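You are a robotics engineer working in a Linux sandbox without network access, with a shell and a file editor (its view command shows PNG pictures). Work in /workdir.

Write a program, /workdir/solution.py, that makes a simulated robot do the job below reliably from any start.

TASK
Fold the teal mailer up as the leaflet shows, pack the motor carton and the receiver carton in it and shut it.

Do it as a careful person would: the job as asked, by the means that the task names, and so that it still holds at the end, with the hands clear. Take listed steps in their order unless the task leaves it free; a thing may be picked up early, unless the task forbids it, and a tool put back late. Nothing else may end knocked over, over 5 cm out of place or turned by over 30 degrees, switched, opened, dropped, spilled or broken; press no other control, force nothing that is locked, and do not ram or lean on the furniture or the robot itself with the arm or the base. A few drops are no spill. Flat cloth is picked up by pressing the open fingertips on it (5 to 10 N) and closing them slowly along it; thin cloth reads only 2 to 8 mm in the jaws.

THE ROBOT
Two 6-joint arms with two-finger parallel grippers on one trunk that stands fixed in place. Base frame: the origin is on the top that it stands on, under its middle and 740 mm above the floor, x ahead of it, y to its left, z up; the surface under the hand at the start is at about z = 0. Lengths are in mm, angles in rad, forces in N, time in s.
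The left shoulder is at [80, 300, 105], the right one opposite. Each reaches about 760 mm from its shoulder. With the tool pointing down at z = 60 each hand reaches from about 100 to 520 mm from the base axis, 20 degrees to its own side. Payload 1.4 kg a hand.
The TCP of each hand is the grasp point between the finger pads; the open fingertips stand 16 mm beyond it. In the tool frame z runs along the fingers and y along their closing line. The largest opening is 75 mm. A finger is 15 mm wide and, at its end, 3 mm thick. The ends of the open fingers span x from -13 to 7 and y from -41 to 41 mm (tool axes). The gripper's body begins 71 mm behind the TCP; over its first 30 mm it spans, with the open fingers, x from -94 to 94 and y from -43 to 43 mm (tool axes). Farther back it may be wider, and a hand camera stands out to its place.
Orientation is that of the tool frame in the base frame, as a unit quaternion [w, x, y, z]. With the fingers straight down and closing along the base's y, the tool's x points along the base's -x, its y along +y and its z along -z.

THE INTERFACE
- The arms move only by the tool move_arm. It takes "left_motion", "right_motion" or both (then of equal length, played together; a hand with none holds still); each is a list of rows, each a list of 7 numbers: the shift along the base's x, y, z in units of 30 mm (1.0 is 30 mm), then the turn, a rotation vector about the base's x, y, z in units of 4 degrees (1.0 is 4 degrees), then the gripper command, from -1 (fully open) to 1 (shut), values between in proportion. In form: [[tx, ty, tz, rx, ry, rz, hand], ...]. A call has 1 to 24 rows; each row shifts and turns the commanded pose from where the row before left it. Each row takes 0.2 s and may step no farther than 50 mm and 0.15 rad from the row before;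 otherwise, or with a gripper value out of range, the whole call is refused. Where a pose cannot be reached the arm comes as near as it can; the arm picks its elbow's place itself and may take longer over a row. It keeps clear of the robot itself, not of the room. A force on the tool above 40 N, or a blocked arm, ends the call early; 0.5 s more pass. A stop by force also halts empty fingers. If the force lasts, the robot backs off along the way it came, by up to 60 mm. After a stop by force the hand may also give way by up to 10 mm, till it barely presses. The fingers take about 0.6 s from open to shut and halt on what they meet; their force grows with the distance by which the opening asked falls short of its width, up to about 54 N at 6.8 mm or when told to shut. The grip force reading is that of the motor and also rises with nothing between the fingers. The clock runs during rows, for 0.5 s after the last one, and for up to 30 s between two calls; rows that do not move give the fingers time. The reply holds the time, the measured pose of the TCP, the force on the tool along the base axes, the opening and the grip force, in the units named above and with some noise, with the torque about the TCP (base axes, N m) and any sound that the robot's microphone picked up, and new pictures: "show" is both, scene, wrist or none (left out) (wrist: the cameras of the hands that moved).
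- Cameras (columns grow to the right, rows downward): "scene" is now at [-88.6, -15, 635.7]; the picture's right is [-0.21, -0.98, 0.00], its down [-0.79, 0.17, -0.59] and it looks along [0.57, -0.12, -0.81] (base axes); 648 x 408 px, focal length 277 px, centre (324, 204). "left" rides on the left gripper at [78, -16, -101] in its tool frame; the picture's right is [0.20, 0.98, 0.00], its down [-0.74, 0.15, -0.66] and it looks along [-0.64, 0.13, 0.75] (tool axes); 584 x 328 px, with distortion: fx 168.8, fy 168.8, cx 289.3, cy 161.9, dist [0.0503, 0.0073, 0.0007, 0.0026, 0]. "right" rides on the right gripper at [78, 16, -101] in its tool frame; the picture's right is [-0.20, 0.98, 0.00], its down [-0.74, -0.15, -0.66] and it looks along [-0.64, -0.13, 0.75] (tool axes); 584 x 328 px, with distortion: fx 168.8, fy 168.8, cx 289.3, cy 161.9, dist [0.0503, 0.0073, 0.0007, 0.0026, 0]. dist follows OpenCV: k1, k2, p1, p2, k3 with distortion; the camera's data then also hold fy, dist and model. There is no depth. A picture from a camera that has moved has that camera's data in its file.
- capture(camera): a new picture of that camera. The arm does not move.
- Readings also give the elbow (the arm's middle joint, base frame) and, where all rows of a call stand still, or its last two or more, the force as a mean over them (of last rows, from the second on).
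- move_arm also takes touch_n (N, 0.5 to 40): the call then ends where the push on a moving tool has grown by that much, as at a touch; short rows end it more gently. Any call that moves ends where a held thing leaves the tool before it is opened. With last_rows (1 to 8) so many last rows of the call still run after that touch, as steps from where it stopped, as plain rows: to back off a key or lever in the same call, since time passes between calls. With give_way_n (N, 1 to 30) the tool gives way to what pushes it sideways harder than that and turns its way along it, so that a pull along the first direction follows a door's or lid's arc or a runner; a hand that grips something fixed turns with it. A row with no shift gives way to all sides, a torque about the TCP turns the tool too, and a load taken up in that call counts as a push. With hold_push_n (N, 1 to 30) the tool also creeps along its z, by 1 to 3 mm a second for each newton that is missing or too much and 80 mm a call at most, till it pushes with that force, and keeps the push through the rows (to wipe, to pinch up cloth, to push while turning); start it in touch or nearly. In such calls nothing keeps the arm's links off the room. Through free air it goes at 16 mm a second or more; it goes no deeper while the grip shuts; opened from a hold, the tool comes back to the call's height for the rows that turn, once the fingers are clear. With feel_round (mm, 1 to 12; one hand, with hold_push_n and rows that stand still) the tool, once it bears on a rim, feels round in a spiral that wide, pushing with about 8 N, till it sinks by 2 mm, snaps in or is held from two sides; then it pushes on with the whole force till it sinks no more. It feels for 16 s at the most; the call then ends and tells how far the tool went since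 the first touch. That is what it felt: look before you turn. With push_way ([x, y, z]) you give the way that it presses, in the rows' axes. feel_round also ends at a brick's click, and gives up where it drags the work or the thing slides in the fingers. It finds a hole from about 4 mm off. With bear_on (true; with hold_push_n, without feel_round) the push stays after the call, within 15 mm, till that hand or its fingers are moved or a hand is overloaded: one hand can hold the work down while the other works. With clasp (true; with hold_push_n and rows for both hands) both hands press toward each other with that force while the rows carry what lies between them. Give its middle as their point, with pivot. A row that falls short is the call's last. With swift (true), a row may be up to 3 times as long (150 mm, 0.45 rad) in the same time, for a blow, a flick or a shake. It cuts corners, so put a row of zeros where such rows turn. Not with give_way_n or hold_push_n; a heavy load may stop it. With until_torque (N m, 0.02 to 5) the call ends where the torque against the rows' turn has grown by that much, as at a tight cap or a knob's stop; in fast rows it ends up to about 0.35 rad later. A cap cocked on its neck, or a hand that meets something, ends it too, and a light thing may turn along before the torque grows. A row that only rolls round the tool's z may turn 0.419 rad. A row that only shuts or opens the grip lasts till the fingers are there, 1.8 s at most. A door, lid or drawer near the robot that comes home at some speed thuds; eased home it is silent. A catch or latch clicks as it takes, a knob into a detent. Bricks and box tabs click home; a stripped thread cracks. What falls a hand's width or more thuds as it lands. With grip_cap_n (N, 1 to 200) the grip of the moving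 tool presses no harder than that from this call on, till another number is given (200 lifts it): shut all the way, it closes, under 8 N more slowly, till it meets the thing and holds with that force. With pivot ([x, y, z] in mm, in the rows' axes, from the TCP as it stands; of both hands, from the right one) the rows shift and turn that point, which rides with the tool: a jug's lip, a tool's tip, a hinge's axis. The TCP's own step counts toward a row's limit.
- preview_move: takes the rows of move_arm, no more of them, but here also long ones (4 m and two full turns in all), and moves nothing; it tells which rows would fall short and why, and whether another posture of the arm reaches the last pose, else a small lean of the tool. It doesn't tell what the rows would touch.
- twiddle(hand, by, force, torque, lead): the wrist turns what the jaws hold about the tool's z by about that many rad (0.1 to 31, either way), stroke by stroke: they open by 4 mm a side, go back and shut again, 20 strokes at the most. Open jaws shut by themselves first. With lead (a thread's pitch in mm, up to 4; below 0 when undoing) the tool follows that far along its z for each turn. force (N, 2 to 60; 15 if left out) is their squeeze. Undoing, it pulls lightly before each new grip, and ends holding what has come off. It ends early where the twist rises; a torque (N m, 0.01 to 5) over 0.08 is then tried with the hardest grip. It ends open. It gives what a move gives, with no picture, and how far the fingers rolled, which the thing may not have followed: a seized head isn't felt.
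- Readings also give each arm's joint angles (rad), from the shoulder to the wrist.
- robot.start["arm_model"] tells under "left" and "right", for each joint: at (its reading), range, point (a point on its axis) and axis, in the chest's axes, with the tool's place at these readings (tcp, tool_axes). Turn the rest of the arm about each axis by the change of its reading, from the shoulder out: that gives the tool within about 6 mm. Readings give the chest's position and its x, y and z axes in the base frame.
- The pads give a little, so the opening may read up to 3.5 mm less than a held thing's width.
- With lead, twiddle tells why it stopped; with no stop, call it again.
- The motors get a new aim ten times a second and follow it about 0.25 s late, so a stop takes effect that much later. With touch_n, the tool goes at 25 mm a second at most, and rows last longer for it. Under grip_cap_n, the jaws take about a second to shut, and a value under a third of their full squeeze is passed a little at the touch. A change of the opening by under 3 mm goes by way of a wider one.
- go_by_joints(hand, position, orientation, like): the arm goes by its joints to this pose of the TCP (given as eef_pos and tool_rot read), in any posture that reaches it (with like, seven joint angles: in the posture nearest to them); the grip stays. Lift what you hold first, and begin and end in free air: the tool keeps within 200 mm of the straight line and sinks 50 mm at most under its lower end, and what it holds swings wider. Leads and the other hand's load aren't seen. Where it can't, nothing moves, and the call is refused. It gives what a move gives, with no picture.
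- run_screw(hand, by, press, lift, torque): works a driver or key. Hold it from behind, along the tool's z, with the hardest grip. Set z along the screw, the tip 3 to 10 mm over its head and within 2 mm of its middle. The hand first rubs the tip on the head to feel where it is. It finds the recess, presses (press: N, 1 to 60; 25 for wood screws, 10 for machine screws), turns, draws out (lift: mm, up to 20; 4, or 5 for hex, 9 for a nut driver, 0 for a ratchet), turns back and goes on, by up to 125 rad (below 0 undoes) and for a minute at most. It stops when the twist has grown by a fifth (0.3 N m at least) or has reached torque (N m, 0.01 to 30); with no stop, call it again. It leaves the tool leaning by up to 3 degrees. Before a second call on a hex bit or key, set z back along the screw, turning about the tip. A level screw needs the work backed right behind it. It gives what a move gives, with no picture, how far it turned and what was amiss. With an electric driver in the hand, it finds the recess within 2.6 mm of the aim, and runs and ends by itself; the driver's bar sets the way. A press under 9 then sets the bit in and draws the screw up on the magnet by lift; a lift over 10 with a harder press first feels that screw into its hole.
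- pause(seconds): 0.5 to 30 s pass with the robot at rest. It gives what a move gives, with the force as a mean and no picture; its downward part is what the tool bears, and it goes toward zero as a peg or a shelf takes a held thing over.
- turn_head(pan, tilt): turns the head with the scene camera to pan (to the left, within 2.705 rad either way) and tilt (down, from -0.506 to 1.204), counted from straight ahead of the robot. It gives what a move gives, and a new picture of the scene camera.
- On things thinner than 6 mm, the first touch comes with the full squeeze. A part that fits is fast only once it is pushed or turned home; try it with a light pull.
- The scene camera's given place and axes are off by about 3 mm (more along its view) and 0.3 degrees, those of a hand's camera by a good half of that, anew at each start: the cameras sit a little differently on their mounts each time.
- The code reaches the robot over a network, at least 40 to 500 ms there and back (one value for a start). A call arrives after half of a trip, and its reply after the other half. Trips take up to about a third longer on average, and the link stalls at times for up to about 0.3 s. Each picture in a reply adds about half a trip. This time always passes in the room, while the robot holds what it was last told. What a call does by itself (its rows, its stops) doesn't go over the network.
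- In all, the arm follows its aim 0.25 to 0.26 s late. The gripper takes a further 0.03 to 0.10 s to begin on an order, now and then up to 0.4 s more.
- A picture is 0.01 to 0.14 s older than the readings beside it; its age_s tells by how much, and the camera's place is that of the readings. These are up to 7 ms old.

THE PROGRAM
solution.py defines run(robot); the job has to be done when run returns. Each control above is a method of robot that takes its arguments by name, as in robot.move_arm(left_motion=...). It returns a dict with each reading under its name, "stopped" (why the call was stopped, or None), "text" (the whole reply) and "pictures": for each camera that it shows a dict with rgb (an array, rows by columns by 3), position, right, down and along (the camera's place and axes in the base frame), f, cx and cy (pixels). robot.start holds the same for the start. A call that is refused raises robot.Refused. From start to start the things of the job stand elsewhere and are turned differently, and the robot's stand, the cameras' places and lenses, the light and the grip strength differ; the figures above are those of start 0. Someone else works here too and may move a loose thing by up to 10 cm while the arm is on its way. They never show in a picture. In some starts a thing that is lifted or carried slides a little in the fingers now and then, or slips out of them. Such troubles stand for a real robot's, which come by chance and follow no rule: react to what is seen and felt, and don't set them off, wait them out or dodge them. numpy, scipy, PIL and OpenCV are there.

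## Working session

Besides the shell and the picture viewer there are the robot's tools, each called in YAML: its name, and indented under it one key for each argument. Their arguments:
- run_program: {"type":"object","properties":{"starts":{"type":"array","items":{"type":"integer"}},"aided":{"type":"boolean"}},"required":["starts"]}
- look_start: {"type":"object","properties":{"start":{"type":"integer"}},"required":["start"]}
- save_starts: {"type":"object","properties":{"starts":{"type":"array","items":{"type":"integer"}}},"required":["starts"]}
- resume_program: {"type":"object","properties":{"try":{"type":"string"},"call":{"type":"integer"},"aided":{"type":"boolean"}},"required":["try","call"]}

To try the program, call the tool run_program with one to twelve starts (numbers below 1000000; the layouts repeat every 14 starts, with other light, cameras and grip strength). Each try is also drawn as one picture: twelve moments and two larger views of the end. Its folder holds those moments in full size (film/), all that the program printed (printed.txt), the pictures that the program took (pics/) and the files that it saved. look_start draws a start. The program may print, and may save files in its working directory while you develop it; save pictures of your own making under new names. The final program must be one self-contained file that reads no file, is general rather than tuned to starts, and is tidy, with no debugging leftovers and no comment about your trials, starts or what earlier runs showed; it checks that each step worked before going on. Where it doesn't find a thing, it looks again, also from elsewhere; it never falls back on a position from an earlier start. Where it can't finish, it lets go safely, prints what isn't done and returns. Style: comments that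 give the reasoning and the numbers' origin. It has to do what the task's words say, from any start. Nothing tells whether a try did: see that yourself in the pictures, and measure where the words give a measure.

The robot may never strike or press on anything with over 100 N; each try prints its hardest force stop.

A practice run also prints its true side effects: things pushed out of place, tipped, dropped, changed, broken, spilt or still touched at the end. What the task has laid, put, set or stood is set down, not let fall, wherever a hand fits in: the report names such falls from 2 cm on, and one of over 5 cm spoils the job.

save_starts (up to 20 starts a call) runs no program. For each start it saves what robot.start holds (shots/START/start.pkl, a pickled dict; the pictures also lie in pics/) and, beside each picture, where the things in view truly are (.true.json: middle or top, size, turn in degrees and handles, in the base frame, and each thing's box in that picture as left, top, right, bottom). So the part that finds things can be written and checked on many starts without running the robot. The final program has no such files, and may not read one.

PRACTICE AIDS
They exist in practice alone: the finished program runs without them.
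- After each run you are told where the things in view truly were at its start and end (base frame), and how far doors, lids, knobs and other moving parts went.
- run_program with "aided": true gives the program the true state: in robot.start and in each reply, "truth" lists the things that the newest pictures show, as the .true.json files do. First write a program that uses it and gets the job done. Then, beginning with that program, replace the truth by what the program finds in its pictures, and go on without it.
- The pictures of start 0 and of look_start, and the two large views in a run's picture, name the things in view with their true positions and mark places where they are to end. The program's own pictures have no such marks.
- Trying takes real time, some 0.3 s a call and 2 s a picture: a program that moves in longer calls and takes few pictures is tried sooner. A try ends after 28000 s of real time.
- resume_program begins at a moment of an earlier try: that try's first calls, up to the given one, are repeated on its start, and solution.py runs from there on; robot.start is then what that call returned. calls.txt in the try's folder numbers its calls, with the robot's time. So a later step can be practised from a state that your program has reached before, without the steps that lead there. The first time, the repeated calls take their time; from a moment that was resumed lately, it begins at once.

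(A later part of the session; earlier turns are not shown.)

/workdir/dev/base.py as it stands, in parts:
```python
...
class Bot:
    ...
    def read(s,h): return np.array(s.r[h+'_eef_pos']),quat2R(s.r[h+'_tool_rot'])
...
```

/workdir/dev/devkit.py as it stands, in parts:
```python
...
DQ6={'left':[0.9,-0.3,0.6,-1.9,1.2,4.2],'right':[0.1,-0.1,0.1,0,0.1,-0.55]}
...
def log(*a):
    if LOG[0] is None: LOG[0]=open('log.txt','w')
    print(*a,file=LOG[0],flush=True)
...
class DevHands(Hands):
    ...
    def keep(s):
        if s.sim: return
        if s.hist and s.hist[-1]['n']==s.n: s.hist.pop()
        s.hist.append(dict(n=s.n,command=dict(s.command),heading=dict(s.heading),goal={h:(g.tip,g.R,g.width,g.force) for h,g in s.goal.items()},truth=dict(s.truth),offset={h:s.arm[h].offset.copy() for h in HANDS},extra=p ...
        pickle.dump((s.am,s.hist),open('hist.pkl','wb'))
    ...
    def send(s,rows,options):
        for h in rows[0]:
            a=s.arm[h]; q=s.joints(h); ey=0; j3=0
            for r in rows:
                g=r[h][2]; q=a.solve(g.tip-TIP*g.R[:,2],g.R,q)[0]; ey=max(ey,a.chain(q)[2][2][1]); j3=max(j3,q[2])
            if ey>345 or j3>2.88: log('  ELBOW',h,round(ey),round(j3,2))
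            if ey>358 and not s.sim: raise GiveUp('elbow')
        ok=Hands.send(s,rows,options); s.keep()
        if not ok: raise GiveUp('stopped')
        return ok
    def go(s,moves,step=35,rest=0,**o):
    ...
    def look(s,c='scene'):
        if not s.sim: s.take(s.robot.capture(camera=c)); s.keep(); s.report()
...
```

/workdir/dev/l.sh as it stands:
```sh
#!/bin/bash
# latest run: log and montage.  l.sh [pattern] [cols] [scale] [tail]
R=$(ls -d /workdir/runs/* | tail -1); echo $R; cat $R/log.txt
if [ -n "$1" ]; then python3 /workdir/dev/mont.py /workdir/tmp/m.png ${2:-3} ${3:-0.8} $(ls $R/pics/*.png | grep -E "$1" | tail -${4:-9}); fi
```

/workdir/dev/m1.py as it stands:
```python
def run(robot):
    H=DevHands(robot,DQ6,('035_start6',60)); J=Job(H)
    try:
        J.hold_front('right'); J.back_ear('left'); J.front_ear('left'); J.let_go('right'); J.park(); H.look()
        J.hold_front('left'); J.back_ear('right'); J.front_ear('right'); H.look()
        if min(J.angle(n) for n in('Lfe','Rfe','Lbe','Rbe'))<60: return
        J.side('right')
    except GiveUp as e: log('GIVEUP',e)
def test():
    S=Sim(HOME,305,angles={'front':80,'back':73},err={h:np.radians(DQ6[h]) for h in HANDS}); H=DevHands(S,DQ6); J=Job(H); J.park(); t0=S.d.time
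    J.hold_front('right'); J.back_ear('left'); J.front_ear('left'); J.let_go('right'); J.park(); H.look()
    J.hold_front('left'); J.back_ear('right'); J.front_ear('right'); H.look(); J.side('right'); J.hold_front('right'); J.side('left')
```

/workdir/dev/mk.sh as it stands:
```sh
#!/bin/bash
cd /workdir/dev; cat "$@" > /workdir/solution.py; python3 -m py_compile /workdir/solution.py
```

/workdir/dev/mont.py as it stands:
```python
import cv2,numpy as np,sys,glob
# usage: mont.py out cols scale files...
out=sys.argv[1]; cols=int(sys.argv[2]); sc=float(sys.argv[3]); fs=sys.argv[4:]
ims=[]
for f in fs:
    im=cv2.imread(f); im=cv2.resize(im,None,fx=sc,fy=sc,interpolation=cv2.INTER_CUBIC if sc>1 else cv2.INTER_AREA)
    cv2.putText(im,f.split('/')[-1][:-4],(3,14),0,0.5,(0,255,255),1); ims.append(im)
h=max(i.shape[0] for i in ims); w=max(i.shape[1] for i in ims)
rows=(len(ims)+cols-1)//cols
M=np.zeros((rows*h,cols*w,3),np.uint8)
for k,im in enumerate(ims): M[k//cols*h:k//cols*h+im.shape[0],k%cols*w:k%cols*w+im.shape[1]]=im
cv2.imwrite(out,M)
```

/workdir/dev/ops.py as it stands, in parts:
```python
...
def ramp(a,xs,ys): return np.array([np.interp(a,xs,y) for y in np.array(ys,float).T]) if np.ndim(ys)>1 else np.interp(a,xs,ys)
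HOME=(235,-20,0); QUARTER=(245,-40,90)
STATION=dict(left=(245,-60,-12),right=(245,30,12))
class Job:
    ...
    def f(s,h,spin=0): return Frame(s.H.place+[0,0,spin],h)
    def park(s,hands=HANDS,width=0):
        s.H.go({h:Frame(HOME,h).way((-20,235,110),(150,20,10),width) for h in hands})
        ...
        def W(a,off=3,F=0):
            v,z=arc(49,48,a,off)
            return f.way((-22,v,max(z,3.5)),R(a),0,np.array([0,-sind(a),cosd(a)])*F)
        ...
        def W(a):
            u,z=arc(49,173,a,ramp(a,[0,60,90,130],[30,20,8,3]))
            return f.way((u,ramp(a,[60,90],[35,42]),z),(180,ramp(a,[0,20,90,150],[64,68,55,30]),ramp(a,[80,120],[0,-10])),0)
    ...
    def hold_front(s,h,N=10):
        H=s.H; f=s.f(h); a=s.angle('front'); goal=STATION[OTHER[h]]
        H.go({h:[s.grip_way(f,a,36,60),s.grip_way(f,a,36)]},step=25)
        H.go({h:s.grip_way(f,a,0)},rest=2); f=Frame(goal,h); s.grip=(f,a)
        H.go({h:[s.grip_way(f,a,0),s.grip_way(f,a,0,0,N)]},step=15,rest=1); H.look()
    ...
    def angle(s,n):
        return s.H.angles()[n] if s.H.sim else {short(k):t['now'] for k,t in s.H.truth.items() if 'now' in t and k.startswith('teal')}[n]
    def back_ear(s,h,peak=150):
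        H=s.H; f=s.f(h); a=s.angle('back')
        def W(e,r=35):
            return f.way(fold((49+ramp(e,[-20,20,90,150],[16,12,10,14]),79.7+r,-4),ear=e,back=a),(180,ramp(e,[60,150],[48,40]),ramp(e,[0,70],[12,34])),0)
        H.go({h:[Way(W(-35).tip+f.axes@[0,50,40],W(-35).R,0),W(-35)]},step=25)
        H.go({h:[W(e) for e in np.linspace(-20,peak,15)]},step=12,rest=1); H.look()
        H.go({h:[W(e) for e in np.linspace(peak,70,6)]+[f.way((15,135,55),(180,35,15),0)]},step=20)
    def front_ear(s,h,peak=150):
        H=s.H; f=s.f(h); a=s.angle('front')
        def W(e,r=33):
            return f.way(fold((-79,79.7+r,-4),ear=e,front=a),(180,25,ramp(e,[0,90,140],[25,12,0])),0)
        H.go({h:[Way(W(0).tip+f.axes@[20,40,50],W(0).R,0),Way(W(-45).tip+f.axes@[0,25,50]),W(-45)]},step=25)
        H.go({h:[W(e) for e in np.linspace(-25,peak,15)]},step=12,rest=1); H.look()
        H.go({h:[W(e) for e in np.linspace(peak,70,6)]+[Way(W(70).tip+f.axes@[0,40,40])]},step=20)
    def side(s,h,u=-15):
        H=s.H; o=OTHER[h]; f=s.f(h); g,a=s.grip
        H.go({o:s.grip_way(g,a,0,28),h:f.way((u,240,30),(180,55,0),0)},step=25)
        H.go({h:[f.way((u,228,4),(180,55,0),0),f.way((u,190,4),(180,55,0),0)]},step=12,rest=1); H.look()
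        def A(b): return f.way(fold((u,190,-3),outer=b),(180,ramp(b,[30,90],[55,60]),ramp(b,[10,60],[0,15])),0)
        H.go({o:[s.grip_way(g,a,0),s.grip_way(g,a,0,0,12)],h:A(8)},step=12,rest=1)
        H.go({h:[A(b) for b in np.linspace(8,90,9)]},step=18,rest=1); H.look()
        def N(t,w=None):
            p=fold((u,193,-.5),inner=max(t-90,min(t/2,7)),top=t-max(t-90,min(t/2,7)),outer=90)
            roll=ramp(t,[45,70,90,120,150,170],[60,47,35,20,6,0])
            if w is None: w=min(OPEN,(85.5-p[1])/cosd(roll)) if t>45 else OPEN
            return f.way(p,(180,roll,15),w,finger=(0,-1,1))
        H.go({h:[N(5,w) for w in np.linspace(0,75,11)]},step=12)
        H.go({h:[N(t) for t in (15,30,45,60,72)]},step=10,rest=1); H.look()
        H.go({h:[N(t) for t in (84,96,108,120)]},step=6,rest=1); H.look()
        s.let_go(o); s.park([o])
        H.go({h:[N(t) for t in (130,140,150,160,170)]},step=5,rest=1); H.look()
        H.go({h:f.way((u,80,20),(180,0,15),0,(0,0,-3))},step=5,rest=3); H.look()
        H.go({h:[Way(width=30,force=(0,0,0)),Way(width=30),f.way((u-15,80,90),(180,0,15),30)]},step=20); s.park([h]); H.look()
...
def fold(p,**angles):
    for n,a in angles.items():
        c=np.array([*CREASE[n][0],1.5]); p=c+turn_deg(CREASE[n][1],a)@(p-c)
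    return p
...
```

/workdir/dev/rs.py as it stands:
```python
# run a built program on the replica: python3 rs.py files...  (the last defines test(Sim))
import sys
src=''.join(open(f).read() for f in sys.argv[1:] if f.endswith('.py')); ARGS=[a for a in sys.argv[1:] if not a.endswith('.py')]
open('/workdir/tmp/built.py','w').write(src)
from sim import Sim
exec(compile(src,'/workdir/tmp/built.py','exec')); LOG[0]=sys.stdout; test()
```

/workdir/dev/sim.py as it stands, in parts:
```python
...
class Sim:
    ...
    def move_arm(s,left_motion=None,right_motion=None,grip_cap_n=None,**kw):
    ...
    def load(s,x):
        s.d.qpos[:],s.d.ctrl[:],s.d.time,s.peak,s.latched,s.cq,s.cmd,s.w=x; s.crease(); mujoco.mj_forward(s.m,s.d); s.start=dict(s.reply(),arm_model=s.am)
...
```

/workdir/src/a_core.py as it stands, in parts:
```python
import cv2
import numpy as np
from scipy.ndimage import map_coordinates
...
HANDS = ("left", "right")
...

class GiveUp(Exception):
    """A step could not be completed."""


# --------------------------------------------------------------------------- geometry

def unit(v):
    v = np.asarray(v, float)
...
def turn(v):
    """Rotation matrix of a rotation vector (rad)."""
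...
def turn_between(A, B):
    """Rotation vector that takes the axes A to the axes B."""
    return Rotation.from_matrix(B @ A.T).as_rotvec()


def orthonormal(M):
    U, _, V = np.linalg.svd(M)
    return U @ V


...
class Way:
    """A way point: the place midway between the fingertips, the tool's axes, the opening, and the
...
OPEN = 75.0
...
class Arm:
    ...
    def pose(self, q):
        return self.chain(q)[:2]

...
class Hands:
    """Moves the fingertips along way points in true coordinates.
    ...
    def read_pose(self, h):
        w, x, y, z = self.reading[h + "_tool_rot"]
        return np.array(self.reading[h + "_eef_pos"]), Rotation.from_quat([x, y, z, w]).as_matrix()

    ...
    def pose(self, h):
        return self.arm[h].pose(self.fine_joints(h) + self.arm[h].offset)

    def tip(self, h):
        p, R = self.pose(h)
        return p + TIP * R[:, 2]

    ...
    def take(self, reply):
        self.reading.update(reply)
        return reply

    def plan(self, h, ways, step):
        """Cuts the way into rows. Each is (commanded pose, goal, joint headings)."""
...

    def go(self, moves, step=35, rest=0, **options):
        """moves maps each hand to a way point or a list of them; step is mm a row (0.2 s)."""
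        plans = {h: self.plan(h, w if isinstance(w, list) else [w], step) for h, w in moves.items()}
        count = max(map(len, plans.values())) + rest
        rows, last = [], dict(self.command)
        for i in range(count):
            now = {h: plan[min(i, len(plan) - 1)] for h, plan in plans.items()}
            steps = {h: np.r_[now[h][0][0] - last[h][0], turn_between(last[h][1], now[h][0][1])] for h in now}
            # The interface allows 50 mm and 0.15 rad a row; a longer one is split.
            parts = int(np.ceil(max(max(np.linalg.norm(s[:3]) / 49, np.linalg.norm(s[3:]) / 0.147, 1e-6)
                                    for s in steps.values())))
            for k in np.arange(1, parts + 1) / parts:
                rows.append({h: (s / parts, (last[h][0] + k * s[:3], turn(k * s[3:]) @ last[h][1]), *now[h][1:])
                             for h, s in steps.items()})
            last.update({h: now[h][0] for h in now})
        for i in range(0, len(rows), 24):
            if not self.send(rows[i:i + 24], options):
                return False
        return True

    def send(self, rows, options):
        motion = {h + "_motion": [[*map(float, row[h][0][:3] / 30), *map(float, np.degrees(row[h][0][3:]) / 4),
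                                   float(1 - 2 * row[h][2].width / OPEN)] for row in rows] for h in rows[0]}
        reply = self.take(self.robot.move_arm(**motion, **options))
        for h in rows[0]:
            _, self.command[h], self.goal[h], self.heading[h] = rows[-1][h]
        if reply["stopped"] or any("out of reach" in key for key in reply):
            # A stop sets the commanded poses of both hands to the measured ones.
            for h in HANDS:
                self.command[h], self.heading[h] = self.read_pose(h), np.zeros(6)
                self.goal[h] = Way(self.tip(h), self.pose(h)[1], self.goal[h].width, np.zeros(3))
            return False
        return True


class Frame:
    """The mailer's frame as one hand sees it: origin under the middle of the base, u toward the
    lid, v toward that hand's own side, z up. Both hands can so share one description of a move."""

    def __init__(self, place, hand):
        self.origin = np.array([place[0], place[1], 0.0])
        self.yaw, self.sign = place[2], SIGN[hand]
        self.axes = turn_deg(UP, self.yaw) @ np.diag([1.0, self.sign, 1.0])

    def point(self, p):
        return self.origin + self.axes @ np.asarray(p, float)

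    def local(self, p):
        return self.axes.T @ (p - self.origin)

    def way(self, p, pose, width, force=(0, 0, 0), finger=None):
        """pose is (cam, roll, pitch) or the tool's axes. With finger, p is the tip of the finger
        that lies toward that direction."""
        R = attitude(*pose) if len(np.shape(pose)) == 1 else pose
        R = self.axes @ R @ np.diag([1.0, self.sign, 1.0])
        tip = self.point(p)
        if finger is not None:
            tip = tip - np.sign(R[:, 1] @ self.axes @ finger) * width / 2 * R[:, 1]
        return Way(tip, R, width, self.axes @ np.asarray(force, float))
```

```bash
cd /workdir/dev; python3 - <<'E'
s=open('ops.py').read()
s=s.replace("STATION=dict(left=(245,-60,-12),right=(245,30,12))","STATION=dict(left=(250,-70,-14),right=(252,-5,8))")
s=s.replace("fold((-79,79.7+r,-4),ear=e,front=a),(180,25,ramp(e,[0,90,140],[25,12,0]))","fold((-83,79.7+r,-4),ear=e,front=a),(180,ramp(e,[0,90],[15,22]),ramp(e,[60,140],[8,0]))")
s=s.replace("[Way(W(0).tip+f.axes@[20,40,50],W(0).R,0),Way(W(-45).tip+f.axes@[0,25,50]),W(-45)]","[Way(W(0).tip+f.axes@[20,25,40],W(0).R,0),Way(W(-50).tip+f.axes@[0,10,40]),W(-50)]")
s=s.replace("np.linspace(-25,peak,15)","np.linspace(-35,peak,15)").replace("_ear(s,h,peak=150)","_ear(s,h,peak=156)")
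open('ops.py','w').write(s)
E
time python3 rs.py ../src/a_core.py devkit.py ops.py m1.py > /workdir/tmp/o.txt; grep -E 'ELBOW|UNRE|e=|wing' /workdir/tmp/o.txt | cut -c1-190; ./mk.sh ../src/a_core.py devkit.py ops.py m1.py
```

```text
     [249.  -73.8 -15.2] tilt 0 Lbe=146 | l_f2/Lbe:0 r_pad/front:60 l_f1/Lbe:1 l_f0/Lbe:2 l_pad/Lbe:3
     [248.7 -73.7 -15. ] tilt 0 Lbe=83 | l_pad/Lbe:2 r_pad/front:60
     [250.1 -77.3 -16.4] tilt 0 Lfe=147 | r_pad/front:60 l_f0/Lfe:2 l_pad/Lfe:3
     [249.5 -76.9 -15.8] tilt 0 Lfe=86 | l_pad/Lfe:2 r_pad/front:60
     [248.9  -0.5   9. ] tilt 0 Rbe=147 | l_pad/front:60 r_f2/Rbe:0 r_f1/Rbe:1 r_f0/Rbe:2 r_pad/Rbe:3
     [248.6  -0.5   8.8] tilt 0 Rbe=85 | l_pad/front:60 r_pad/Rbe:2
     [250.    2.6   9.9] tilt 0 Rfe=149 | l_pad/front:60 r_f1/Rfe:1 r_f0/Rfe:2 r_pad/Rfe:3
     [249.4   2.3   9.3] tilt 0 Rfe=87 | l_pad/front:60 r_pad/Rfe:2
     [248.8  -0.9   8.4] tilt 0 Rbe=87 Rout=85 | l_pad/front:60 r_f1/Rin:1 r_pad/Rin:1
     [248.8  -0.9   8.4] tilt 0 Rfe=88 Rout=87 Rtop=9 Rin=8 | l_pad/front:60 r_pad/Rin:2
     [249.1  -0.1   8.6] tilt 0 Rfe=121 Rbe=107 Rout=96 Rtop=43 Rin=13 | l_pad/front:60 r_pad/Rin:2 r_pad/Rout:5
     [249.1   0.2   8.7] tilt 0 Rfe=98 Rbe=94 Rout=92 Rtop=91 Rin=18 | l_pad/front:60 r_pad/Rin:3 r_pad/Rout:8
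     [249.1   0.6   8.6] tilt 0 Rfe=96 Rbe=93 | l_pad/front:60 r_pad/Rin:3 r_pad/Rout:2
  ELBOW left 346 2.13
     [249.    0.9   8.6] tilt 0 Rfe=93 Rbe=91 | r_pad/Rin:3 r_pad/Rout:2
     [248.2   9.8   8.3] tilt 0 Rfe=89 Rbe=89 Rout=89 Rtop=94 Rin=71 | r_pad/Rin:4 r_pad/Rout:6
     [247.5 -71.6 -14.2] tilt 0 Lfe=87 Lbe=86 Lout=83 Ltop=7 | l_f1/Lin:1 r_pad/front:60 l_pad/Lin:1
     [247.6 -71.9 -14.2] tilt 0 Lfe=100 Lbe=95 Lout=92 Ltop=48 Lin=13 | l_pad/Lin:2 r_pad/front:60 l_pad/Lout:3
     [247.8 -72.4 -14.4] tilt 0 Lfe=93 Lbe=91 Ltop=93 Lin=15 | l_pad/Lout:5 l_pad/Lin:3 r_pad/front:60
     [247.8 -72.4 -14.4] tilt 0 Lfe=90 Lbe=90 Lout=91 | l_pad/Lout:2 l_pad/Lin:3 r_pad/front:60
     [247.  -79.5 -14.1] tilt 0 Lfe=89 Lin=70 | l_pad/Lout:6 l_pad/Lin:4
real	0m13.411s
user	0m13.486s
sys	0m0.092s
```

```bash
cd /workdir; ls runs | tail -3; tail -12 solution.py | cut -c1-200
```

```text
033_start6
034_start6
035_start6
def run(robot):
    H=DevHands(robot,DQ6,('035_start6',60)); J=Job(H)
    try:
        J.hold_front('right'); J.back_ear('left'); J.front_ear('left'); J.let_go('right'); J.park(); H.look()
        J.hold_front('left'); J.back_ear('right'); J.front_ear('right'); H.look()
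        if min(J.angle(n) for n in('Lfe','Rfe','Lbe','Rbe'))<60: return
        J.side('right')
    except GiveUp as e: log('GIVEUP',e)
def test():
    S=Sim(HOME,305,angles={'front':80,'back':73},err={h:np.radians(DQ6[h]) for h in HANDS}); H=DevHands(S,DQ6); J=Job(H); J.park(); t0=S.d.time
    J.hold_front('right'); J.back_ear('left'); J.front_ear('left'); J.let_go('right'); J.park(); H.look()
    J.hold_front('left'); J.back_ear('right'); J.front_ear('right'); H.look(); J.side('right'); J.hold_front('right'); J.side('left')
```

resume_program:
  try: "035_start6"
  call: 60
  aided: true

```text
start 6: the program ran to its end; ended at 256 s after 42 calls; force stops 0; side effects: spares box right side is still touched; spares box right inner is still touched; picture: runs/036_start6/film.png
truly, at the start (base frame, mm): teal mailer middle [261.0, -83.0, 2.0], turned 99.0 degrees; motor carton middle [277.0, -357.0, 10.0], turned -53.0 degrees; teal mailer inside top [257.0, -84.0, 3.0], turned 99.0 degrees; receiver carton middle [250.0, 218.0, 9.0], turned -4.0 degrees; teal mailer left inner wall middle [288.0, -262.0, 2.0], turned to -0.0 degrees (shut 90.0, open 0.0); teal mailer left front ear middle [353.0, -171.0, 2.0], turned to -0.0 degrees (shut 90.0, open 0.0); teal mailer left wall top middle [283.0, -229.0, 2.0], turned to -0.0 degrees (shut 90.0, open 0.0); teal mailer left outer wall middle [278.0, -196.0, 2.0], turned to -0.0 degrees (shut 90.0, open 0.0); teal mailer left back ear middle [199.0, -195.0, 2.0], turned to 0.0 degrees (shut 90.0, open 0.0); teal mailer front wall middle [339.0, -71.0, 2.0], turned to 0.0 degrees (shut 90.0, open 0.0); teal mailer right inner wall middle [233.0, 96.0, 2.0], turned to -0.0 degrees (shut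 90.0, open 0.0); teal mailer right front ear middle [322.0, 29.0, 2.0], turned to -0.0 degrees (shut 90.0, open 0.0); teal mailer right wall top middle [238.0, 63.0, 2.0], turned to -0.0 degrees (shut 90.0, open 0.0); teal mailer left lid wing middle [120.0, -200.0, 2.0], turned to 0.0 degrees (shut 90.0, open 0.0); teal mailer back wall middle [182.0, -95.0, 2.0], turned to -0.0 degrees (shut 90.0, open 0.0); teal mailer right outer wall middle [243.0, 30.0, 2.0], turned to -0.0 degrees (shut 90.0, open 0.0)
truly, at the end (base frame, mm): teal mailer middle [248.0, 14.0, 2.0], turned -81.0 degrees; motor carton middle [277.0, -357.0, 10.0], turned -53.0 degrees; teal mailer inside top [252.0, 15.0, 3.0], turned -81.0 degrees; receiver carton middle [274.0, 252.0, 9.0], turned -6.0 degrees; teal mailer right front ear middle [230.0, -70.0, 33.0], turned to 89.2 degrees (shut 90.0, open 0.0); teal mailer right inner wall middle [259.0, -55.0, 36.0], turned to 87.7 degrees (shut 90.0, open 0.0); teal mailer right outer wall middle [262.0, -68.0, 32.0], turned to 88.8 degrees (shut 90.0, open 0.0); teal mailer right wall top middle [261.0, -66.0, 63.0], turned to 77.9 degrees (shut 90.0, open 0.0); teal mailer right back ear middle [303.0, -58.0, 37.0], turned to 88.8 degrees (shut 90.0, open 0.0); teal mailer front wall middle [196.0, 6.0, 32.0], turned to 82.4 degrees (shut 90.0, open 0.0); teal mailer back wall middle [310.0, 24.0, 29.0], turned to 64.3 degrees (shut 90.0, open 0.0); teal mailer right lid wing middle [358.0, -64.0, 99.0], turned to 0.5 degrees (shut 90.0, open 0.0); teal mailer left inner wall middle [220.0, 193.0, 2.0], turned to -0.0 degrees (shut 90.0, open 0.0); teal mailer left wall top middle [225.0, 160.0, 2.0], turned to 0.0 degrees (shut 90.0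, open 0.0); teal mailer lid middle [343.0, 29.0, 99.0], turned to 0.4 degrees (shut 90.0, open 0.0); teal mailer left lid wing middle [328.0, 122.0, 99.0], turned to 0.2 degrees (shut 90.0, open 0.0)
truly, parts that move: teal mailer left inner wall turns from 90 (shut) to 0 (open) degrees: -0 at the start, -0 to -0 on the way, -0 at the end; teal mailer left front ear turns from 90 (shut) to 0 (open) degrees: -0 at the start, -13.5 to 147.6 on the way, 79.5 at the end; teal mailer left wall top turns from 90 (shut) to 0 (open) degrees: -0 at the start, -0 to 0.1 on the way, 0 at the end; teal mailer left outer wall turns from 90 (shut) to 0 (open) degrees: -0 at the start, -0 to 0.5 on the way, 0.4 at the end; teal mailer left back ear turns from 90 (shut) to 0 (open) degrees: 0 at the start, -1.2 to 137.7 on the way, 74 at the end; teal mailer front wall turns from 90 (shut) to 0 (open) degrees: 0 at the start, 0 to 83.2 on the way, 82.4 at the end; teal mailer right inner wall turns from 90 (shut) to 0 (open) degrees: -0 at the start, -0 to 87.8 on the way, 87.7 at the end; teal mailer right front ear turns from 90 (shut) to 0 (open) degrees: -0 at the start, -13.8 to 153.5 on the way, 89.2 at the end
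```

```bash
cd /workdir/dev; ./l.sh | cut -c1-200
```

```text
/workdir/runs/036_start6
#61 t158.6 r [-53.4  48.7  36.5] err [-0.1  0.7  0.3] F [ 0.1 -0.2 -0.3] w 36.0
     [234. -20.  -1.] tilt 0 back=70 front=83 Lfe=-13 Rfe=-13 
#62 t160.3 r [-53.1  48.7  36.2] err [ 0.2  0.7 -0. ] F [-0.1 -0.   0.2] w 2.4
     [234. -20.  -1.] tilt 0  
#63 t162.7 r [-51.6  51.4  35. ] err [ 0.2  1.7 -1.3] F [-0.4  0.4 -8.7] w 2.4
     [249. -68. -14.] tilt 0  
#65 t166.8 l [ 76.4 106.4   7.5] err [-1.3  1.2 -0.4] F [ 0.2 -0.8 -0.6] w 0.0
#66 t171.0 l [33.2 53.2 19.7] err [-2.4  2.3 -1.6] F [ 0.8 -1.2 -0.9] w 0.0
     [249. -69. -14.] tilt 0 back=68 Lbe=138 
     [249. -69. -14.] tilt 0  
#68 t174.8 l [ 13.7 138.5  52.8] err [-1.   2.5 -2.2] F [ 0.3 -1.3 -1. ] w 0.0
     [249. -69. -14.] tilt 0 Lbe=74 
#69 t177.6 l [-82.2  97.9  32.3] err [-0.4  1.2  0.6] F [ 0.1 -0.7 -1.3] w 0.0
     [249. -69. -14.] tilt 0  
#70 t181.8 l [-30.6  58.9  36.1] err [ 5.5  6.4 -1.4] F [-1.2 -1.7 -0.5] w 0.0
     [250. -70. -14.] tilt 0 Lfe=148 
     [250. -70. -14.] tilt 0  
#72 t185.3 l [-24.8 134.8  77.2] err [ 0.7 -2.1 -1.6] F [-0.1  1.3  2.5] w 0.0
     [250. -70. -14.] tilt 0 Lfe=80 
#73 t188.1 r [-51.6  47.3  95. ] err [ 1.7 -0.7 -1.2] F [-0.4  0.6  1.5] w 36.4
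     [250. -70. -14.] tilt 0  
#74 t190.9 l [-102.   267.3  110.5] err [ 0.9 -0.8  0.5] F [0.3 0.6 1.1] w 0.0
#74 t190.9 r [  8.9 189.2 108.6] err [-1.9  1.2 -1.4] F [-0.2 -0.2 -0.9] w 0.0
#76 t195.7 l [-53.9  47.7  34.5] err [-0.5 -0.3 -1.7] F [-0.1  0.3  1. ] w 36.0
#77 t197.5 l [-51.2  47.9  34.2] err [ 0.3 -0.6 -2. ] F [-0.4  0.5  1.4] w 2.4
     [248. -70. -14.] tilt 0 front=81 
#78 t200.1 l [-50.   48.3  33.5] err [-1.   3.9 -2.8] F [-0.2  0.2 -8.9] w 2.4
     [247.  -2.   8.] tilt 0  
#80 t204.0 r [ 78.2 104.2   6.3] err [ 0.4 -1.1 -0.5] F [-0.2  0.9  0.6] w 0.0
#81 t208.3 r [35.6 52.8 18.8] err [-1.   2.8 -3. ] F [-0.2 -0.4  0.1] w 0.0
     [247.  -2.   8.] tilt 0 back=66 Rbe=152 
     [247.  -2.   8.] tilt 0  
#83 t212.1 r [ 13.9 135.4  52.2] err [-1.1  0.4 -2.8] F [-0.4  0.6  0.8] w 0.0
     [247.  -2.   8.] tilt 0 Rbe=82 
#84 t214.9 r [-83.9  97.4  32.3] err [-1.7  0.7  1.1] F [ 0.3 -0.3 -0.5] w 0.0
     [247.  -2.   8.] tilt 0  
#85 t219.1 r [-33.2  54.7  34. ] err [ 4.4  2.7 -3.7] F [-1.   0.   1.4] w 0.0
     [248.  -1.   9.] tilt 0 Rfe=154 
     [248.  -1.   9.] tilt 0  
#87 t222.7 r [-31.3 136.   79.2] err [-2.9 -0.5 -0.1] F [0.1 0.7 1.1] w 0.0
     [248.  -1.   9.] tilt 0 Rfe=84 
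     [248.  -1.   9.] tilt 0  
#89 t225.6 l [-48.2  48.2  63. ] err [-0.2  2.1 -1.2] F [ 0.1 -0.1  0.5] w 2.4
#89 t225.6 r [-13.5 239.   30.8] err [0.2 0.8 0.8] F [-0.3 -1.1 -1. ] w 0.0
     [247.  -3.   9.] tilt 17 front=65 
#90 t228.2 r [-13.8 198.9   2.3] err [-0.1  4.6 -1.7] F [-0.3 -4.4 -2.5] w 0.0
     [246.   3.   9.] tilt 15 front=67 Rout=2 
     [246.   3.   9.] tilt 15  
#92 t231.4 l [-51.6  48.7  33.2] err [-1.7  8.3 -3. ] F [  0.2  -0.6 -12.6] w 2.4
#92 t231.4 r [-14.1 197.1   9. ] err [ 1.6  3.6 -2.9] F [-0.2 -2.2 -0.7] w 0.0
     [248.   3.   9.] tilt 0 front=82 Rin=4 Rout=6 Rtop=4 
#93 t236.0 r [-16.1  92.5 106.4] err [-0.5  0.7 -1.8] F [-0.2 -0.1  0.2] w 0.0
     [248.   3.   9.] tilt 0 Rbe=85 Rfe=87 Rin=6 Rout=81 Rtop=7 
     [248.   3.   9.] tilt 0  
#95 t239.9 r [-15.3 103.1  78.2] err [ 0.3 -0.9 -0.5] F [-0.9  1.9  0.2] w 75.1
     [248.   3.   9.] tilt 0 Rbe=88 Rfe=89 Rin=4 Rout=88 Rtop=4 
#96 t243.3 r [-15.3  65.3  58.2] err [ 0.3 -0.4  2.5] F [ 0.5 -1.4 -1.5] w 68.0
     [248.   3.   9.] tilt 0 Rbe=94 Rfe=102 Rin=13 Rout=92 Rtop=54 
     [248.   3.   9.] tilt 0  
#98 t246.8 r [-13.2  62.4  40.9] err [ 2.4 -3.9  6.1] F [ 0.5 -0.7 -3.4] w 49.3
     [248.   3.   9.] tilt 0 Rbe=90 Rfe=92 Rin=28 Rtop=86 
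     [248.   3.   9.] tilt 0 Rout=90 
#100 t250.4 l [-48.6  43.1  97. ] err [1.3 2.7 0.8] F [-0.  -0.5 -0.9] w 36.4
     [248.   3.   9.] tilt 0  
#101 t253.2 l [  2.  214.  111.9] err [ 1.4 -0.6  1.9] F [ 0.1 -0.4 -1.2] w 0.0
  TEXT ['stopped in row 9 (right hand): the held thing left the tool; the commanded pose is now the measured one']
GIVEUP stopped
```

```bash
cd /workdir/dev; python3 - <<'E'
import pickle
am,hist=pickle.load(open('../runs/036_start6/hist.pkl','rb')); print(hist[-1]['n'],repr(hist[-1]['r']['stopped']))
s=open('../src/a_core.py').read()
i=s.index("    def go(self, moves"); j=s.index("class Frame:")
s=s[:i]+'''    def go(self, moves, step=35, rest=0, **options):
        """moves maps each hand to a way point or a list of them; step is mm a row (0.2 s)."""
        plans = {h: self.plan(h, w if isinstance(w, list) else [w], step) for h, w in moves.items()}
        rows = [{h: plan[min(i, len(plan) - 1)] for h, plan in plans.items()}
                for i in range(max(map(len, plans.values())) + rest)]
        while rows:
            rows = self.split(rows)
            rows = rows[self.send(rows[:24], options):]

    def split(self, rows):
        """The interface allows 50 mm and 0.15 rad a row; longer ones are cut up."""
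        short, last = [], dict(self.command)
        for row in rows:
            steps = {h: shift_between(last[h], row[h][0]) for h in row}
            parts = int(np.ceil(max(max(np.linalg.norm(s[:3]) / 49, np.linalg.norm(s[3:]) / 0.147, 1e-6)
                                    for s in steps.values())))
            for k in np.arange(1, parts + 1) / parts:
                short.append({h: ((last[h][0] + k * s[:3], turn(k * s[3:]) @ last[h][1]), *row[h][1:])
                              for h, s in steps.items()})
            last.update({h: row[h][0] for h in row})
        return short

    def send(self, rows, options):
        """Plays the rows in one call and tells how many of them ran."""
        motion = {}
        for h in rows[0]:
            poses = [self.command[h]] + [row[h][0] for row in rows]
            steps = [shift_between(a, b) for a, b in zip(poses, poses[1:])]
            motion[h + "_motion"] = [[*map(float, s[:3] / 30), *map(float, np.degrees(s[3:]) / 4),
                                      float(1 - 2 * row[h][1].width / OPEN)] for s, row in zip(steps, rows)]
        reply = self.take(self.robot.move_arm(**motion, **options))
        stopped = re.search(r"stopped in row (\\d+)", reply["text"])
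        done = int(stopped.group(1)) if stopped else len(rows)
        for h in rows[0]:
            self.command[h], self.goal[h], self.heading[h] = rows[done - 1][h]
        if stopped or any("out of reach" in key for key in reply):
            # A stop sets the commanded poses of both hands to the measured ones.
            self.command = {h: self.read_pose(h) for h in HANDS}
            # Card between open fingers counts as held, and losing touch with it as a slip.
            if "left the tool" in reply["text"]:
                return done - 1
            for h in HANDS:
                self.heading[h] = np.zeros(6)
                self.goal[h] = Way(self.tip(h), self.pose(h)[1], self.goal[h].width, np.zeros(3))
            raise Setback(reply["stopped"] or "a pose was out of reach")
        return done


'''+s[j:]
s=s.replace("import cv2\n","import re\n\nimport cv2\n")
s=s.replace('''class GiveUp(Exception):
    """A step could not be completed."""
''','''class GiveUp(Exception):
    """A step could not be completed."""


class Setback(GiveUp):
    """One attempt at a step went wrong."""
''')
s=s.replace('''def orthonormal(M):''','''def shift_between(a, b):
    """Shift and turn from one pose (place, axes) to another."""
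    return np.r_[b[0] - a[0], turn_between(a[1], b[1])]


def orthonormal(M):''')
open('../src/a_core.py','w').write(s)
s=open('devkit.py').read()
s=s.replace("g=r[h][2]; q=a.solve","g=r[h][1]; q=a.solve")
s=s.replace("""        ok=Hands.send(s,rows,options); s.keep()
        if not ok: raise GiveUp('stopped')
        return ok""","""        try: return Hands.send(s,rows,options)
        finally: s.keep()""")
open('devkit.py','w').write(s)
s=open('ops.py').read()
s=s.replace("""        H.go({h:[N(t) for t in (130""","""        s.squeeze(h,f,N,u)
    def squeeze(s,h,f,N,u):
        H=s.H
        if N: H.go({h:[N(t) for t in (130""")
open('ops.py','w').write(s)
E
cat > m1.py <<'E'
def run(robot):
    H=DevHands(robot,DQ6,('036_start6',102)); J=Job(H)
    try:
        J.squeeze('right',J.f('right'),None,-15); H.look('right'); H.look()
        if J.angle('Rin')<80: return
        J.hold_front('right'); J.side('left'); H.look()
    except GiveUp as e: log('GIVEUP',e)
def test():
    S=Sim(HOME,305,angles={'front':80,'back':73,'lid':4,'Lfe':83,'Rfe':83,'Lbe':83,'Rbe':83},err={h:np.radians(DQ6[h]) for h in HANDS}); H=DevHands(S,DQ6); J=Job(H); J.park(); t0=S.d.time
    J.hold_front('right'); J.side('left')
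E
python3 rs.py ../src/a_core.py devkit.py ops.py m1.py | tail -4; ./mk.sh ../src/a_core.py devkit.py ops.py m1.py
```

```text
102 'stopped in row 9 (right hand): the held thing left the tool; the commanded pose is now the measured one'
     [249.  -80.2 -14.1] tilt 2 Ltop=90 Lin=90 | l_pad/Lout:31 l_pad/Lin:35 click L:1
#16 t31.9 l [-33.6  87.8  92.9] err [ 0.8 -1.1  2.9] F [ 0.1  0.  -1.4] w 30.0
     [249.  -80.1 -14.2] tilt 0  | l_pad/Lout:30 l_pad/Lin:29
#17 t33.4 l [-105.5  278.6  109.9] err [ 0.   0.9 -0.1] F [-0.1 -0.5 -1.2] w 0
```

resume_program:
  try: "036_start6"
  call: 102
  aided: true

```text
start 6: the program ran to its end; ended at 318 s after 32 calls; force stops 0; side effects: spares box front is still touched; spares box left side is still touched; spares box left inner is still touched; picture: runs/037_start6/film.png
truly, at the start (base frame, mm): teal mailer middle [261.0, -83.0, 2.0], turned 99.0 degrees; motor carton middle [277.0, -357.0, 10.0], turned -53.0 degrees; teal mailer inside top [257.0, -84.0, 3.0], turned 99.0 degrees; receiver carton middle [250.0, 218.0, 9.0], turned -4.0 degrees; teal mailer left inner wall middle [288.0, -262.0, 2.0], turned to -0.0 degrees (shut 90.0, open 0.0); teal mailer left front ear middle [353.0, -171.0, 2.0], turned to -0.0 degrees (shut 90.0, open 0.0); teal mailer left wall top middle [283.0, -229.0, 2.0], turned to -0.0 degrees (shut 90.0, open 0.0); teal mailer left outer wall middle [278.0, -196.0, 2.0], turned to -0.0 degrees (shut 90.0, open 0.0); teal mailer left back ear middle [199.0, -195.0, 2.0], turned to 0.0 degrees (shut 90.0, open 0.0); teal mailer front wall middle [339.0, -71.0, 2.0], turned to 0.0 degrees (shut 90.0, open 0.0); teal mailer right inner wall middle [233.0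, 96.0, 2.0], turned to -0.0 degrees (shut 90.0, open 0.0); teal mailer right front ear middle [322.0, 29.0, 2.0], turned to -0.0 degrees (shut 90.0, open 0.0); teal mailer right wall top middle [238.0, 63.0, 2.0], turned to -0.0 degrees (shut 90.0, open 0.0); teal mailer left lid wing middle [120.0, -200.0, 2.0], turned to 0.0 degrees (shut 90.0, open 0.0); teal mailer back wall middle [182.0, -95.0, 2.0], turned to -0.0 degrees (shut 90.0, open 0.0); teal mailer right outer wall middle [243.0, 30.0, 2.0], turned to -0.0 degrees (shut 90.0, open 0.0)
truly, at the end (base frame, mm): teal mailer middle [155.0, 147.0, 85.0], turned -124.0 degrees; motor carton middle [277.0, -357.0, 10.0], turned -53.0 degrees; teal mailer inside top [158.0, 145.0, 84.0], turned -124.0 degrees; receiver carton middle [275.0, 253.0, 9.0], turned -7.0 degrees; teal mailer left front ear middle [201.0, 224.0, 107.0], turned to 89.3 degrees (shut 90.0, open 0.0); teal mailer left wall top middle [238.0, 200.0, 110.0], turned to 72.5 degrees (shut 90.0, open 0.0); teal mailer left inner wall middle [216.0, 200.0, 90.0], turned to 101.4 degrees (shut 90.0, open 0.0); teal mailer left outer wall middle [220.0, 208.0, 86.0], turned to 89.4 degrees (shut 90.0, open 0.0); teal mailer left back ear middle [245.0, 180.0, 64.0], turned to 89.1 degrees (shut 90.0, open 0.0); teal mailer front wall middle [145.0, 172.0, 140.0], turned to 81.8 degrees (shut 90.0, open 0.0); teal mailer back wall middle [207.0, 106.0, 67.0], turned to 61.7 degrees (shut 90.0, open 0.0); teal mailer left lid wing middle [322.0, 148.0, 70.0], turned to 0.2 degrees (shut 90.0, open 0.0); teal mailer right front ear middle [115.0, 96.0, 150.0], turned to 89.4 degrees (shut 90.0, open 0.0); teal mailer right inner wall middle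 [135.0, 80.0, 130.0], turned to 104.2 degrees (shut 90.0, open 0.0); teal mailer lid middle [271.0, 72.0, 95.0], turned to -0.3 degrees (shut 90.0, open 0.0); teal mailer right wall top middle [152.0, 72.0, 153.0], turned to 74.9 degrees (shut 90.0, open 0.0)
truly, parts that move: teal mailer left inner wall turns from 90 (shut) to 0 (open) degrees: -0 at the start, -0 to 109.7 on the way, 101.4 at the end; teal mailer left front ear turns from 90 (shut) to 0 (open) degrees: -0 at the start, -13.4 to 147.6 on the way, 89.3 at the end; teal mailer left wall top turns from 90 (shut) to 0 (open) degrees: -0 at the start, -0 to 86.1 on the way, 72.5 at the end; teal mailer left outer wall turns from 90 (shut) to 0 (open) degrees: -0 at the start, -0 to 91.4 on the way, 89.4 at the end; teal mailer left back ear turns from 90 (shut) to 0 (open) degrees: 0 at the start, -1.1 to 137.7 on the way, 89.1 at the end; teal mailer front wall turns from 90 (shut) to 0 (open) degrees: 0 at the start, 0 to 83 on the way, 81.8 at the end; teal mailer right inner wall turns from 90 (shut) to 0 (open) degrees: -0 at the start, -0 to 108.1 on the way, 104.2 at the end; teal mailer right front ear turns from 90 (shut) to 0 (open) degrees: -0 at the start, -13.8 to 153.5 on the way, 89.4 at the end
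```

```bash
cd /workdir/dev; ./l.sh | cut -c1-200
```

```text
/workdir/runs/037_start6
#103 t258.3 r [-14.   80.8  29.7] err [ 2.5 -2.   9.7] F [ 0.9 -0.9 -9.3] w 8.5
     [249.  17.   9.] tilt 0 back=64 front=82 Rbe=89 Rfe=89 Rin=108 Rout=90 Rtop=72 
     [249.  17.   9.] tilt 0  
#105 t261.3 r [-34.5  85.4  87.4] err [-3.   2.6 -2.6] F [-0.1 -0.1  1.1] w 29.6
     [249.  17.   9.] tilt 0 Rin=106 
#106 t263.5 r [-77.1 266.2 110.7] err [-0.9  2.8  0.7] F [ 0.1 -1.3 -2. ] w 0.0
     [249.  17.   9.] tilt 0 Lbe=74 Lfe=79 
     [249.  17.   9.] tilt 0  
#110 t269.7 r [-55.5  50.1  33.8] err [-1.9  2.1 -2.4] F [-0.4  0.3  0.4] w 36.0
#111 t271.6 r [-53.7  50.5  32.5] err [-2.   2.2 -3.7] F [-0.7  0.7  1.2] w 2.0
     [247.  17.   9.] tilt 0  
#112 t274.4 r [-51.6  52.7  31.6] err [-1.1  8.6 -4.6] F [-0.5  0.1 -8.4] w 2.0
     [246. -73. -14.] tilt 0 Rtop=74 
     [246. -73. -14.] tilt 0  
#114 t277.3 r [-52.4  51.4  63.1] err [ 1.8  1.2 -1. ] F [-0.6  0.2  0.5] w 2.0
#114 t277.3 l [-17.5 233.7  29.4] err [ 1.1 -0.2 -0.6] F [-0.2  0.5  0.4] w 0.0
     [251. -68. -14.] tilt 1 Rin=105 
#115 t279.9 l [-19.7 184.6   3.1] err [-1.1  0.7 -0.9] F [-0.  -0.7 -0.4] w 0.0
     [251. -68. -14.] tilt 1 front=81 
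     [251. -68. -14.] tilt 1  
#117 t283.1 r [-51.7  52.8  30.6] err [ 0.2  8.3 -5.6] F [-0.7  0.3 -9.6] w 2.0
#117 t283.1 l [-20.3 190.9  10.8] err [ 0.2  1.2 -1.1] F [ 0.1 -1.2 -0.7] w 0.0
     [248. -74. -15.] tilt 0 Lin=4 Lout=8 Ltop=5 
#118 t287.7 l [-19.2  89.5 104.6] err [-0.5  1.6 -3.6] F [-0.1 -1.2 -0.9] w 0.0
     [248. -74. -15.] tilt 0 Lbe=85 Lfe=87 Lin=7 Lout=81 Ltop=8 
     [248. -74. -15.] tilt 0  
#120 t291.6 l [-18.8  99.1  77.9] err [ 0.2 -1.2 -0.9] F [-0.6  1.7  0.4] w 75.1
     [248. -74. -15.] tilt 0 Lbe=89 Lfe=89 Lin=4 Lout=88 Ltop=5 
#121 t295.0 l [-17.7  61.1  57.9] err [ 0.6 -0.7  2.2] F [ 0.2 -0.7 -1.1] w 68.0
     [248. -74. -15.] tilt 0 Lbe=92 Lfe=98 Lin=12 Lout=91 Ltop=54 
     [248. -74. -15.] tilt 0  
#123 t298.5 l [-17.4  59.3  41.4] err [ 1.8 -3.   6.6] F [ 0.4 -0.7 -3.2] w 49.0
     [249. -74. -15.] tilt 0 Lbe=90 Lfe=90 Lin=26 Ltop=86 
     [249. -74. -15.] tilt 0  
#125 t302.0 r [-49.   42.9  96.3] err [ 3.9 -1.9  0.1] F [-1.   0.8  0.6] w 36.0
#126 t305.0 r [ 15.2 183.2 110.6] err [ 1.2 -0.4  0.6] F [-0.3  0.2 -0.6] w 0.0
     [249. -74. -15.] tilt 0 front=82 
#127 t307.8 l [-15.8  73.1  28.4] err [  4.1 -10.3   6.9] F [ 0.1  1.1 -2.5] w 18.7
     [249. -81. -14.] tilt 0 Lin=79 Lout=90 
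     [249. -81. -14.] tilt 0  
#129 t310.3 l [-16.   80.5  28. ] err [  4.9 -10.4   8. ] F [-0.   1.2 -6. ] w 8.5
     [249. -85. -14.] tilt 3 Lin=110 Ltop=70 
     [249. -85. -14.] tilt 3  
#131 t313.7 l [ 7.7 65.7 90.5] err [-0.8  0.5  0.5] F [ 0.2 -0.1 -0.4] w 33.3
     [207. -47. -19.] tilt 36 back=62 Lbe=88 Lfe=89 Lin=78 Lout=86 Ltop=61 
#132 t315.9 l [ 12.8  90.3 109.1] err [ 1.1  0.4 -0.9] F [0.  0.7 2. ] w 10.9
     [155. 147. -34.] tilt 42 Lbe=89 Lin=101 Lout=89 Ltop=73 
     [155. 147. -34.] tilt 42  
```

```bash
cd /workdir/runs/037_start6; python3 - <<'E'
import pickle,numpy as np,cv2
am,hist=pickle.load(open('hist.pkl','rb'))
for e in hist:
    if e['n'] in(102,103,105,106,112,127,129,130,131,132):
        r=e['r']; print(e['n'],[l for l in r['text'].split('\n') if not l.startswith(('left_','right_','chest','head','truth','t:')) and 'allow a turn' not in l])
        print('   ',{k[12:]:t['now'] for k,t in e['truth'].items() if 'now' in t and ('wall top' in k or 'inner' in k or 'outer' in k)})
d=pickle.load(open('look107.pkl','rb')); a=d['r']['pictures']['right']['rgb'][...,::-1]
ims=[cv2.resize(a,(648,408))]
for n in(108,130,128):
    b=pickle.load(open(f'look{n}.pkl','rb'))['r']['pictures']['scene']['rgb'][...,::-1]; ims.append(cv2.resize(b[60:240,190:476],(648,408),interpolation=cv2.INTER_CUBIC))
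cv2.imwrite('/workdir/tmp/m.png',np.vstack([np.hstack(ims[:2]),np.hstack(ims[2:])]))
E
```

```text
102 ['stopped in row 9 (right hand): the held thing left the tool; the commanded pose is now the measured one']
    {'left inner wall': -0.0, 'left wall top': 0.0, 'left outer wall': 0.4, 'right inner wall': 87.8, 'right wall top': 77.9, 'right outer wall': 88.8}
103 []
    {'left inner wall': 0.0, 'left wall top': 0.0, 'left outer wall': 0.4, 'right inner wall': 108.1, 'right wall top': 72.0, 'right outer wall': 89.8}
105 []
    {'left inner wall': 0.0, 'left wall top': 0.0, 'left outer wall': 0.2, 'right inner wall': 106.5, 'right wall top': 72.5, 'right outer wall': 89.7}
106 []
    {'left inner wall': 0.0, 'left wall top': 0.0, 'left outer wall': 0.2, 'right inner wall': 106.5, 'right wall top': 72.5, 'right outer wall': 89.7}
112 []
    {'left inner wall': 0.0, 'left wall top': 0.0, 'left outer wall': 0.8, 'right inner wall': 105.1, 'right wall top': 74.0, 'right outer wall': 89.7}
127 []
    {'left inner wall': 79.1, 'left wall top': 85.8, 'left outer wall': 89.6, 'right inner wall': 104.6, 'right wall top': 74.5, 'right outer wall': 89.6}
129 []
    {'left inner wall': 109.7, 'left wall top': 70.4, 'left outer wall': 89.9, 'right inner wall': 104.6, 'right wall top': 74.5, 'right outer wall': 89.6}
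130 ['taken']
    {'left inner wall': 109.7, 'left wall top': 70.4, 'left outer wall': 89.9, 'right inner wall': 104.6, 'right wall top': 74.5, 'right outer wall': 89.6}
131 []
    {'left inner wall': 78.4, 'left wall top': 61.2, 'left outer wall': 86.3, 'right inner wall': 104.5, 'right wall top': 74.6, 'right outer wall': 89.6}
132 []
    {'left inner wall': 101.1, 'left wall top': 72.6, 'left outer wall': 89.4, 'right inner wall': 104.2, 'right wall top': 74.9, 'right outer wall': 89.6}Traceback (most recent call last):
  File "<stdin>", line 7, in <module>
KeyError: 'right'
```

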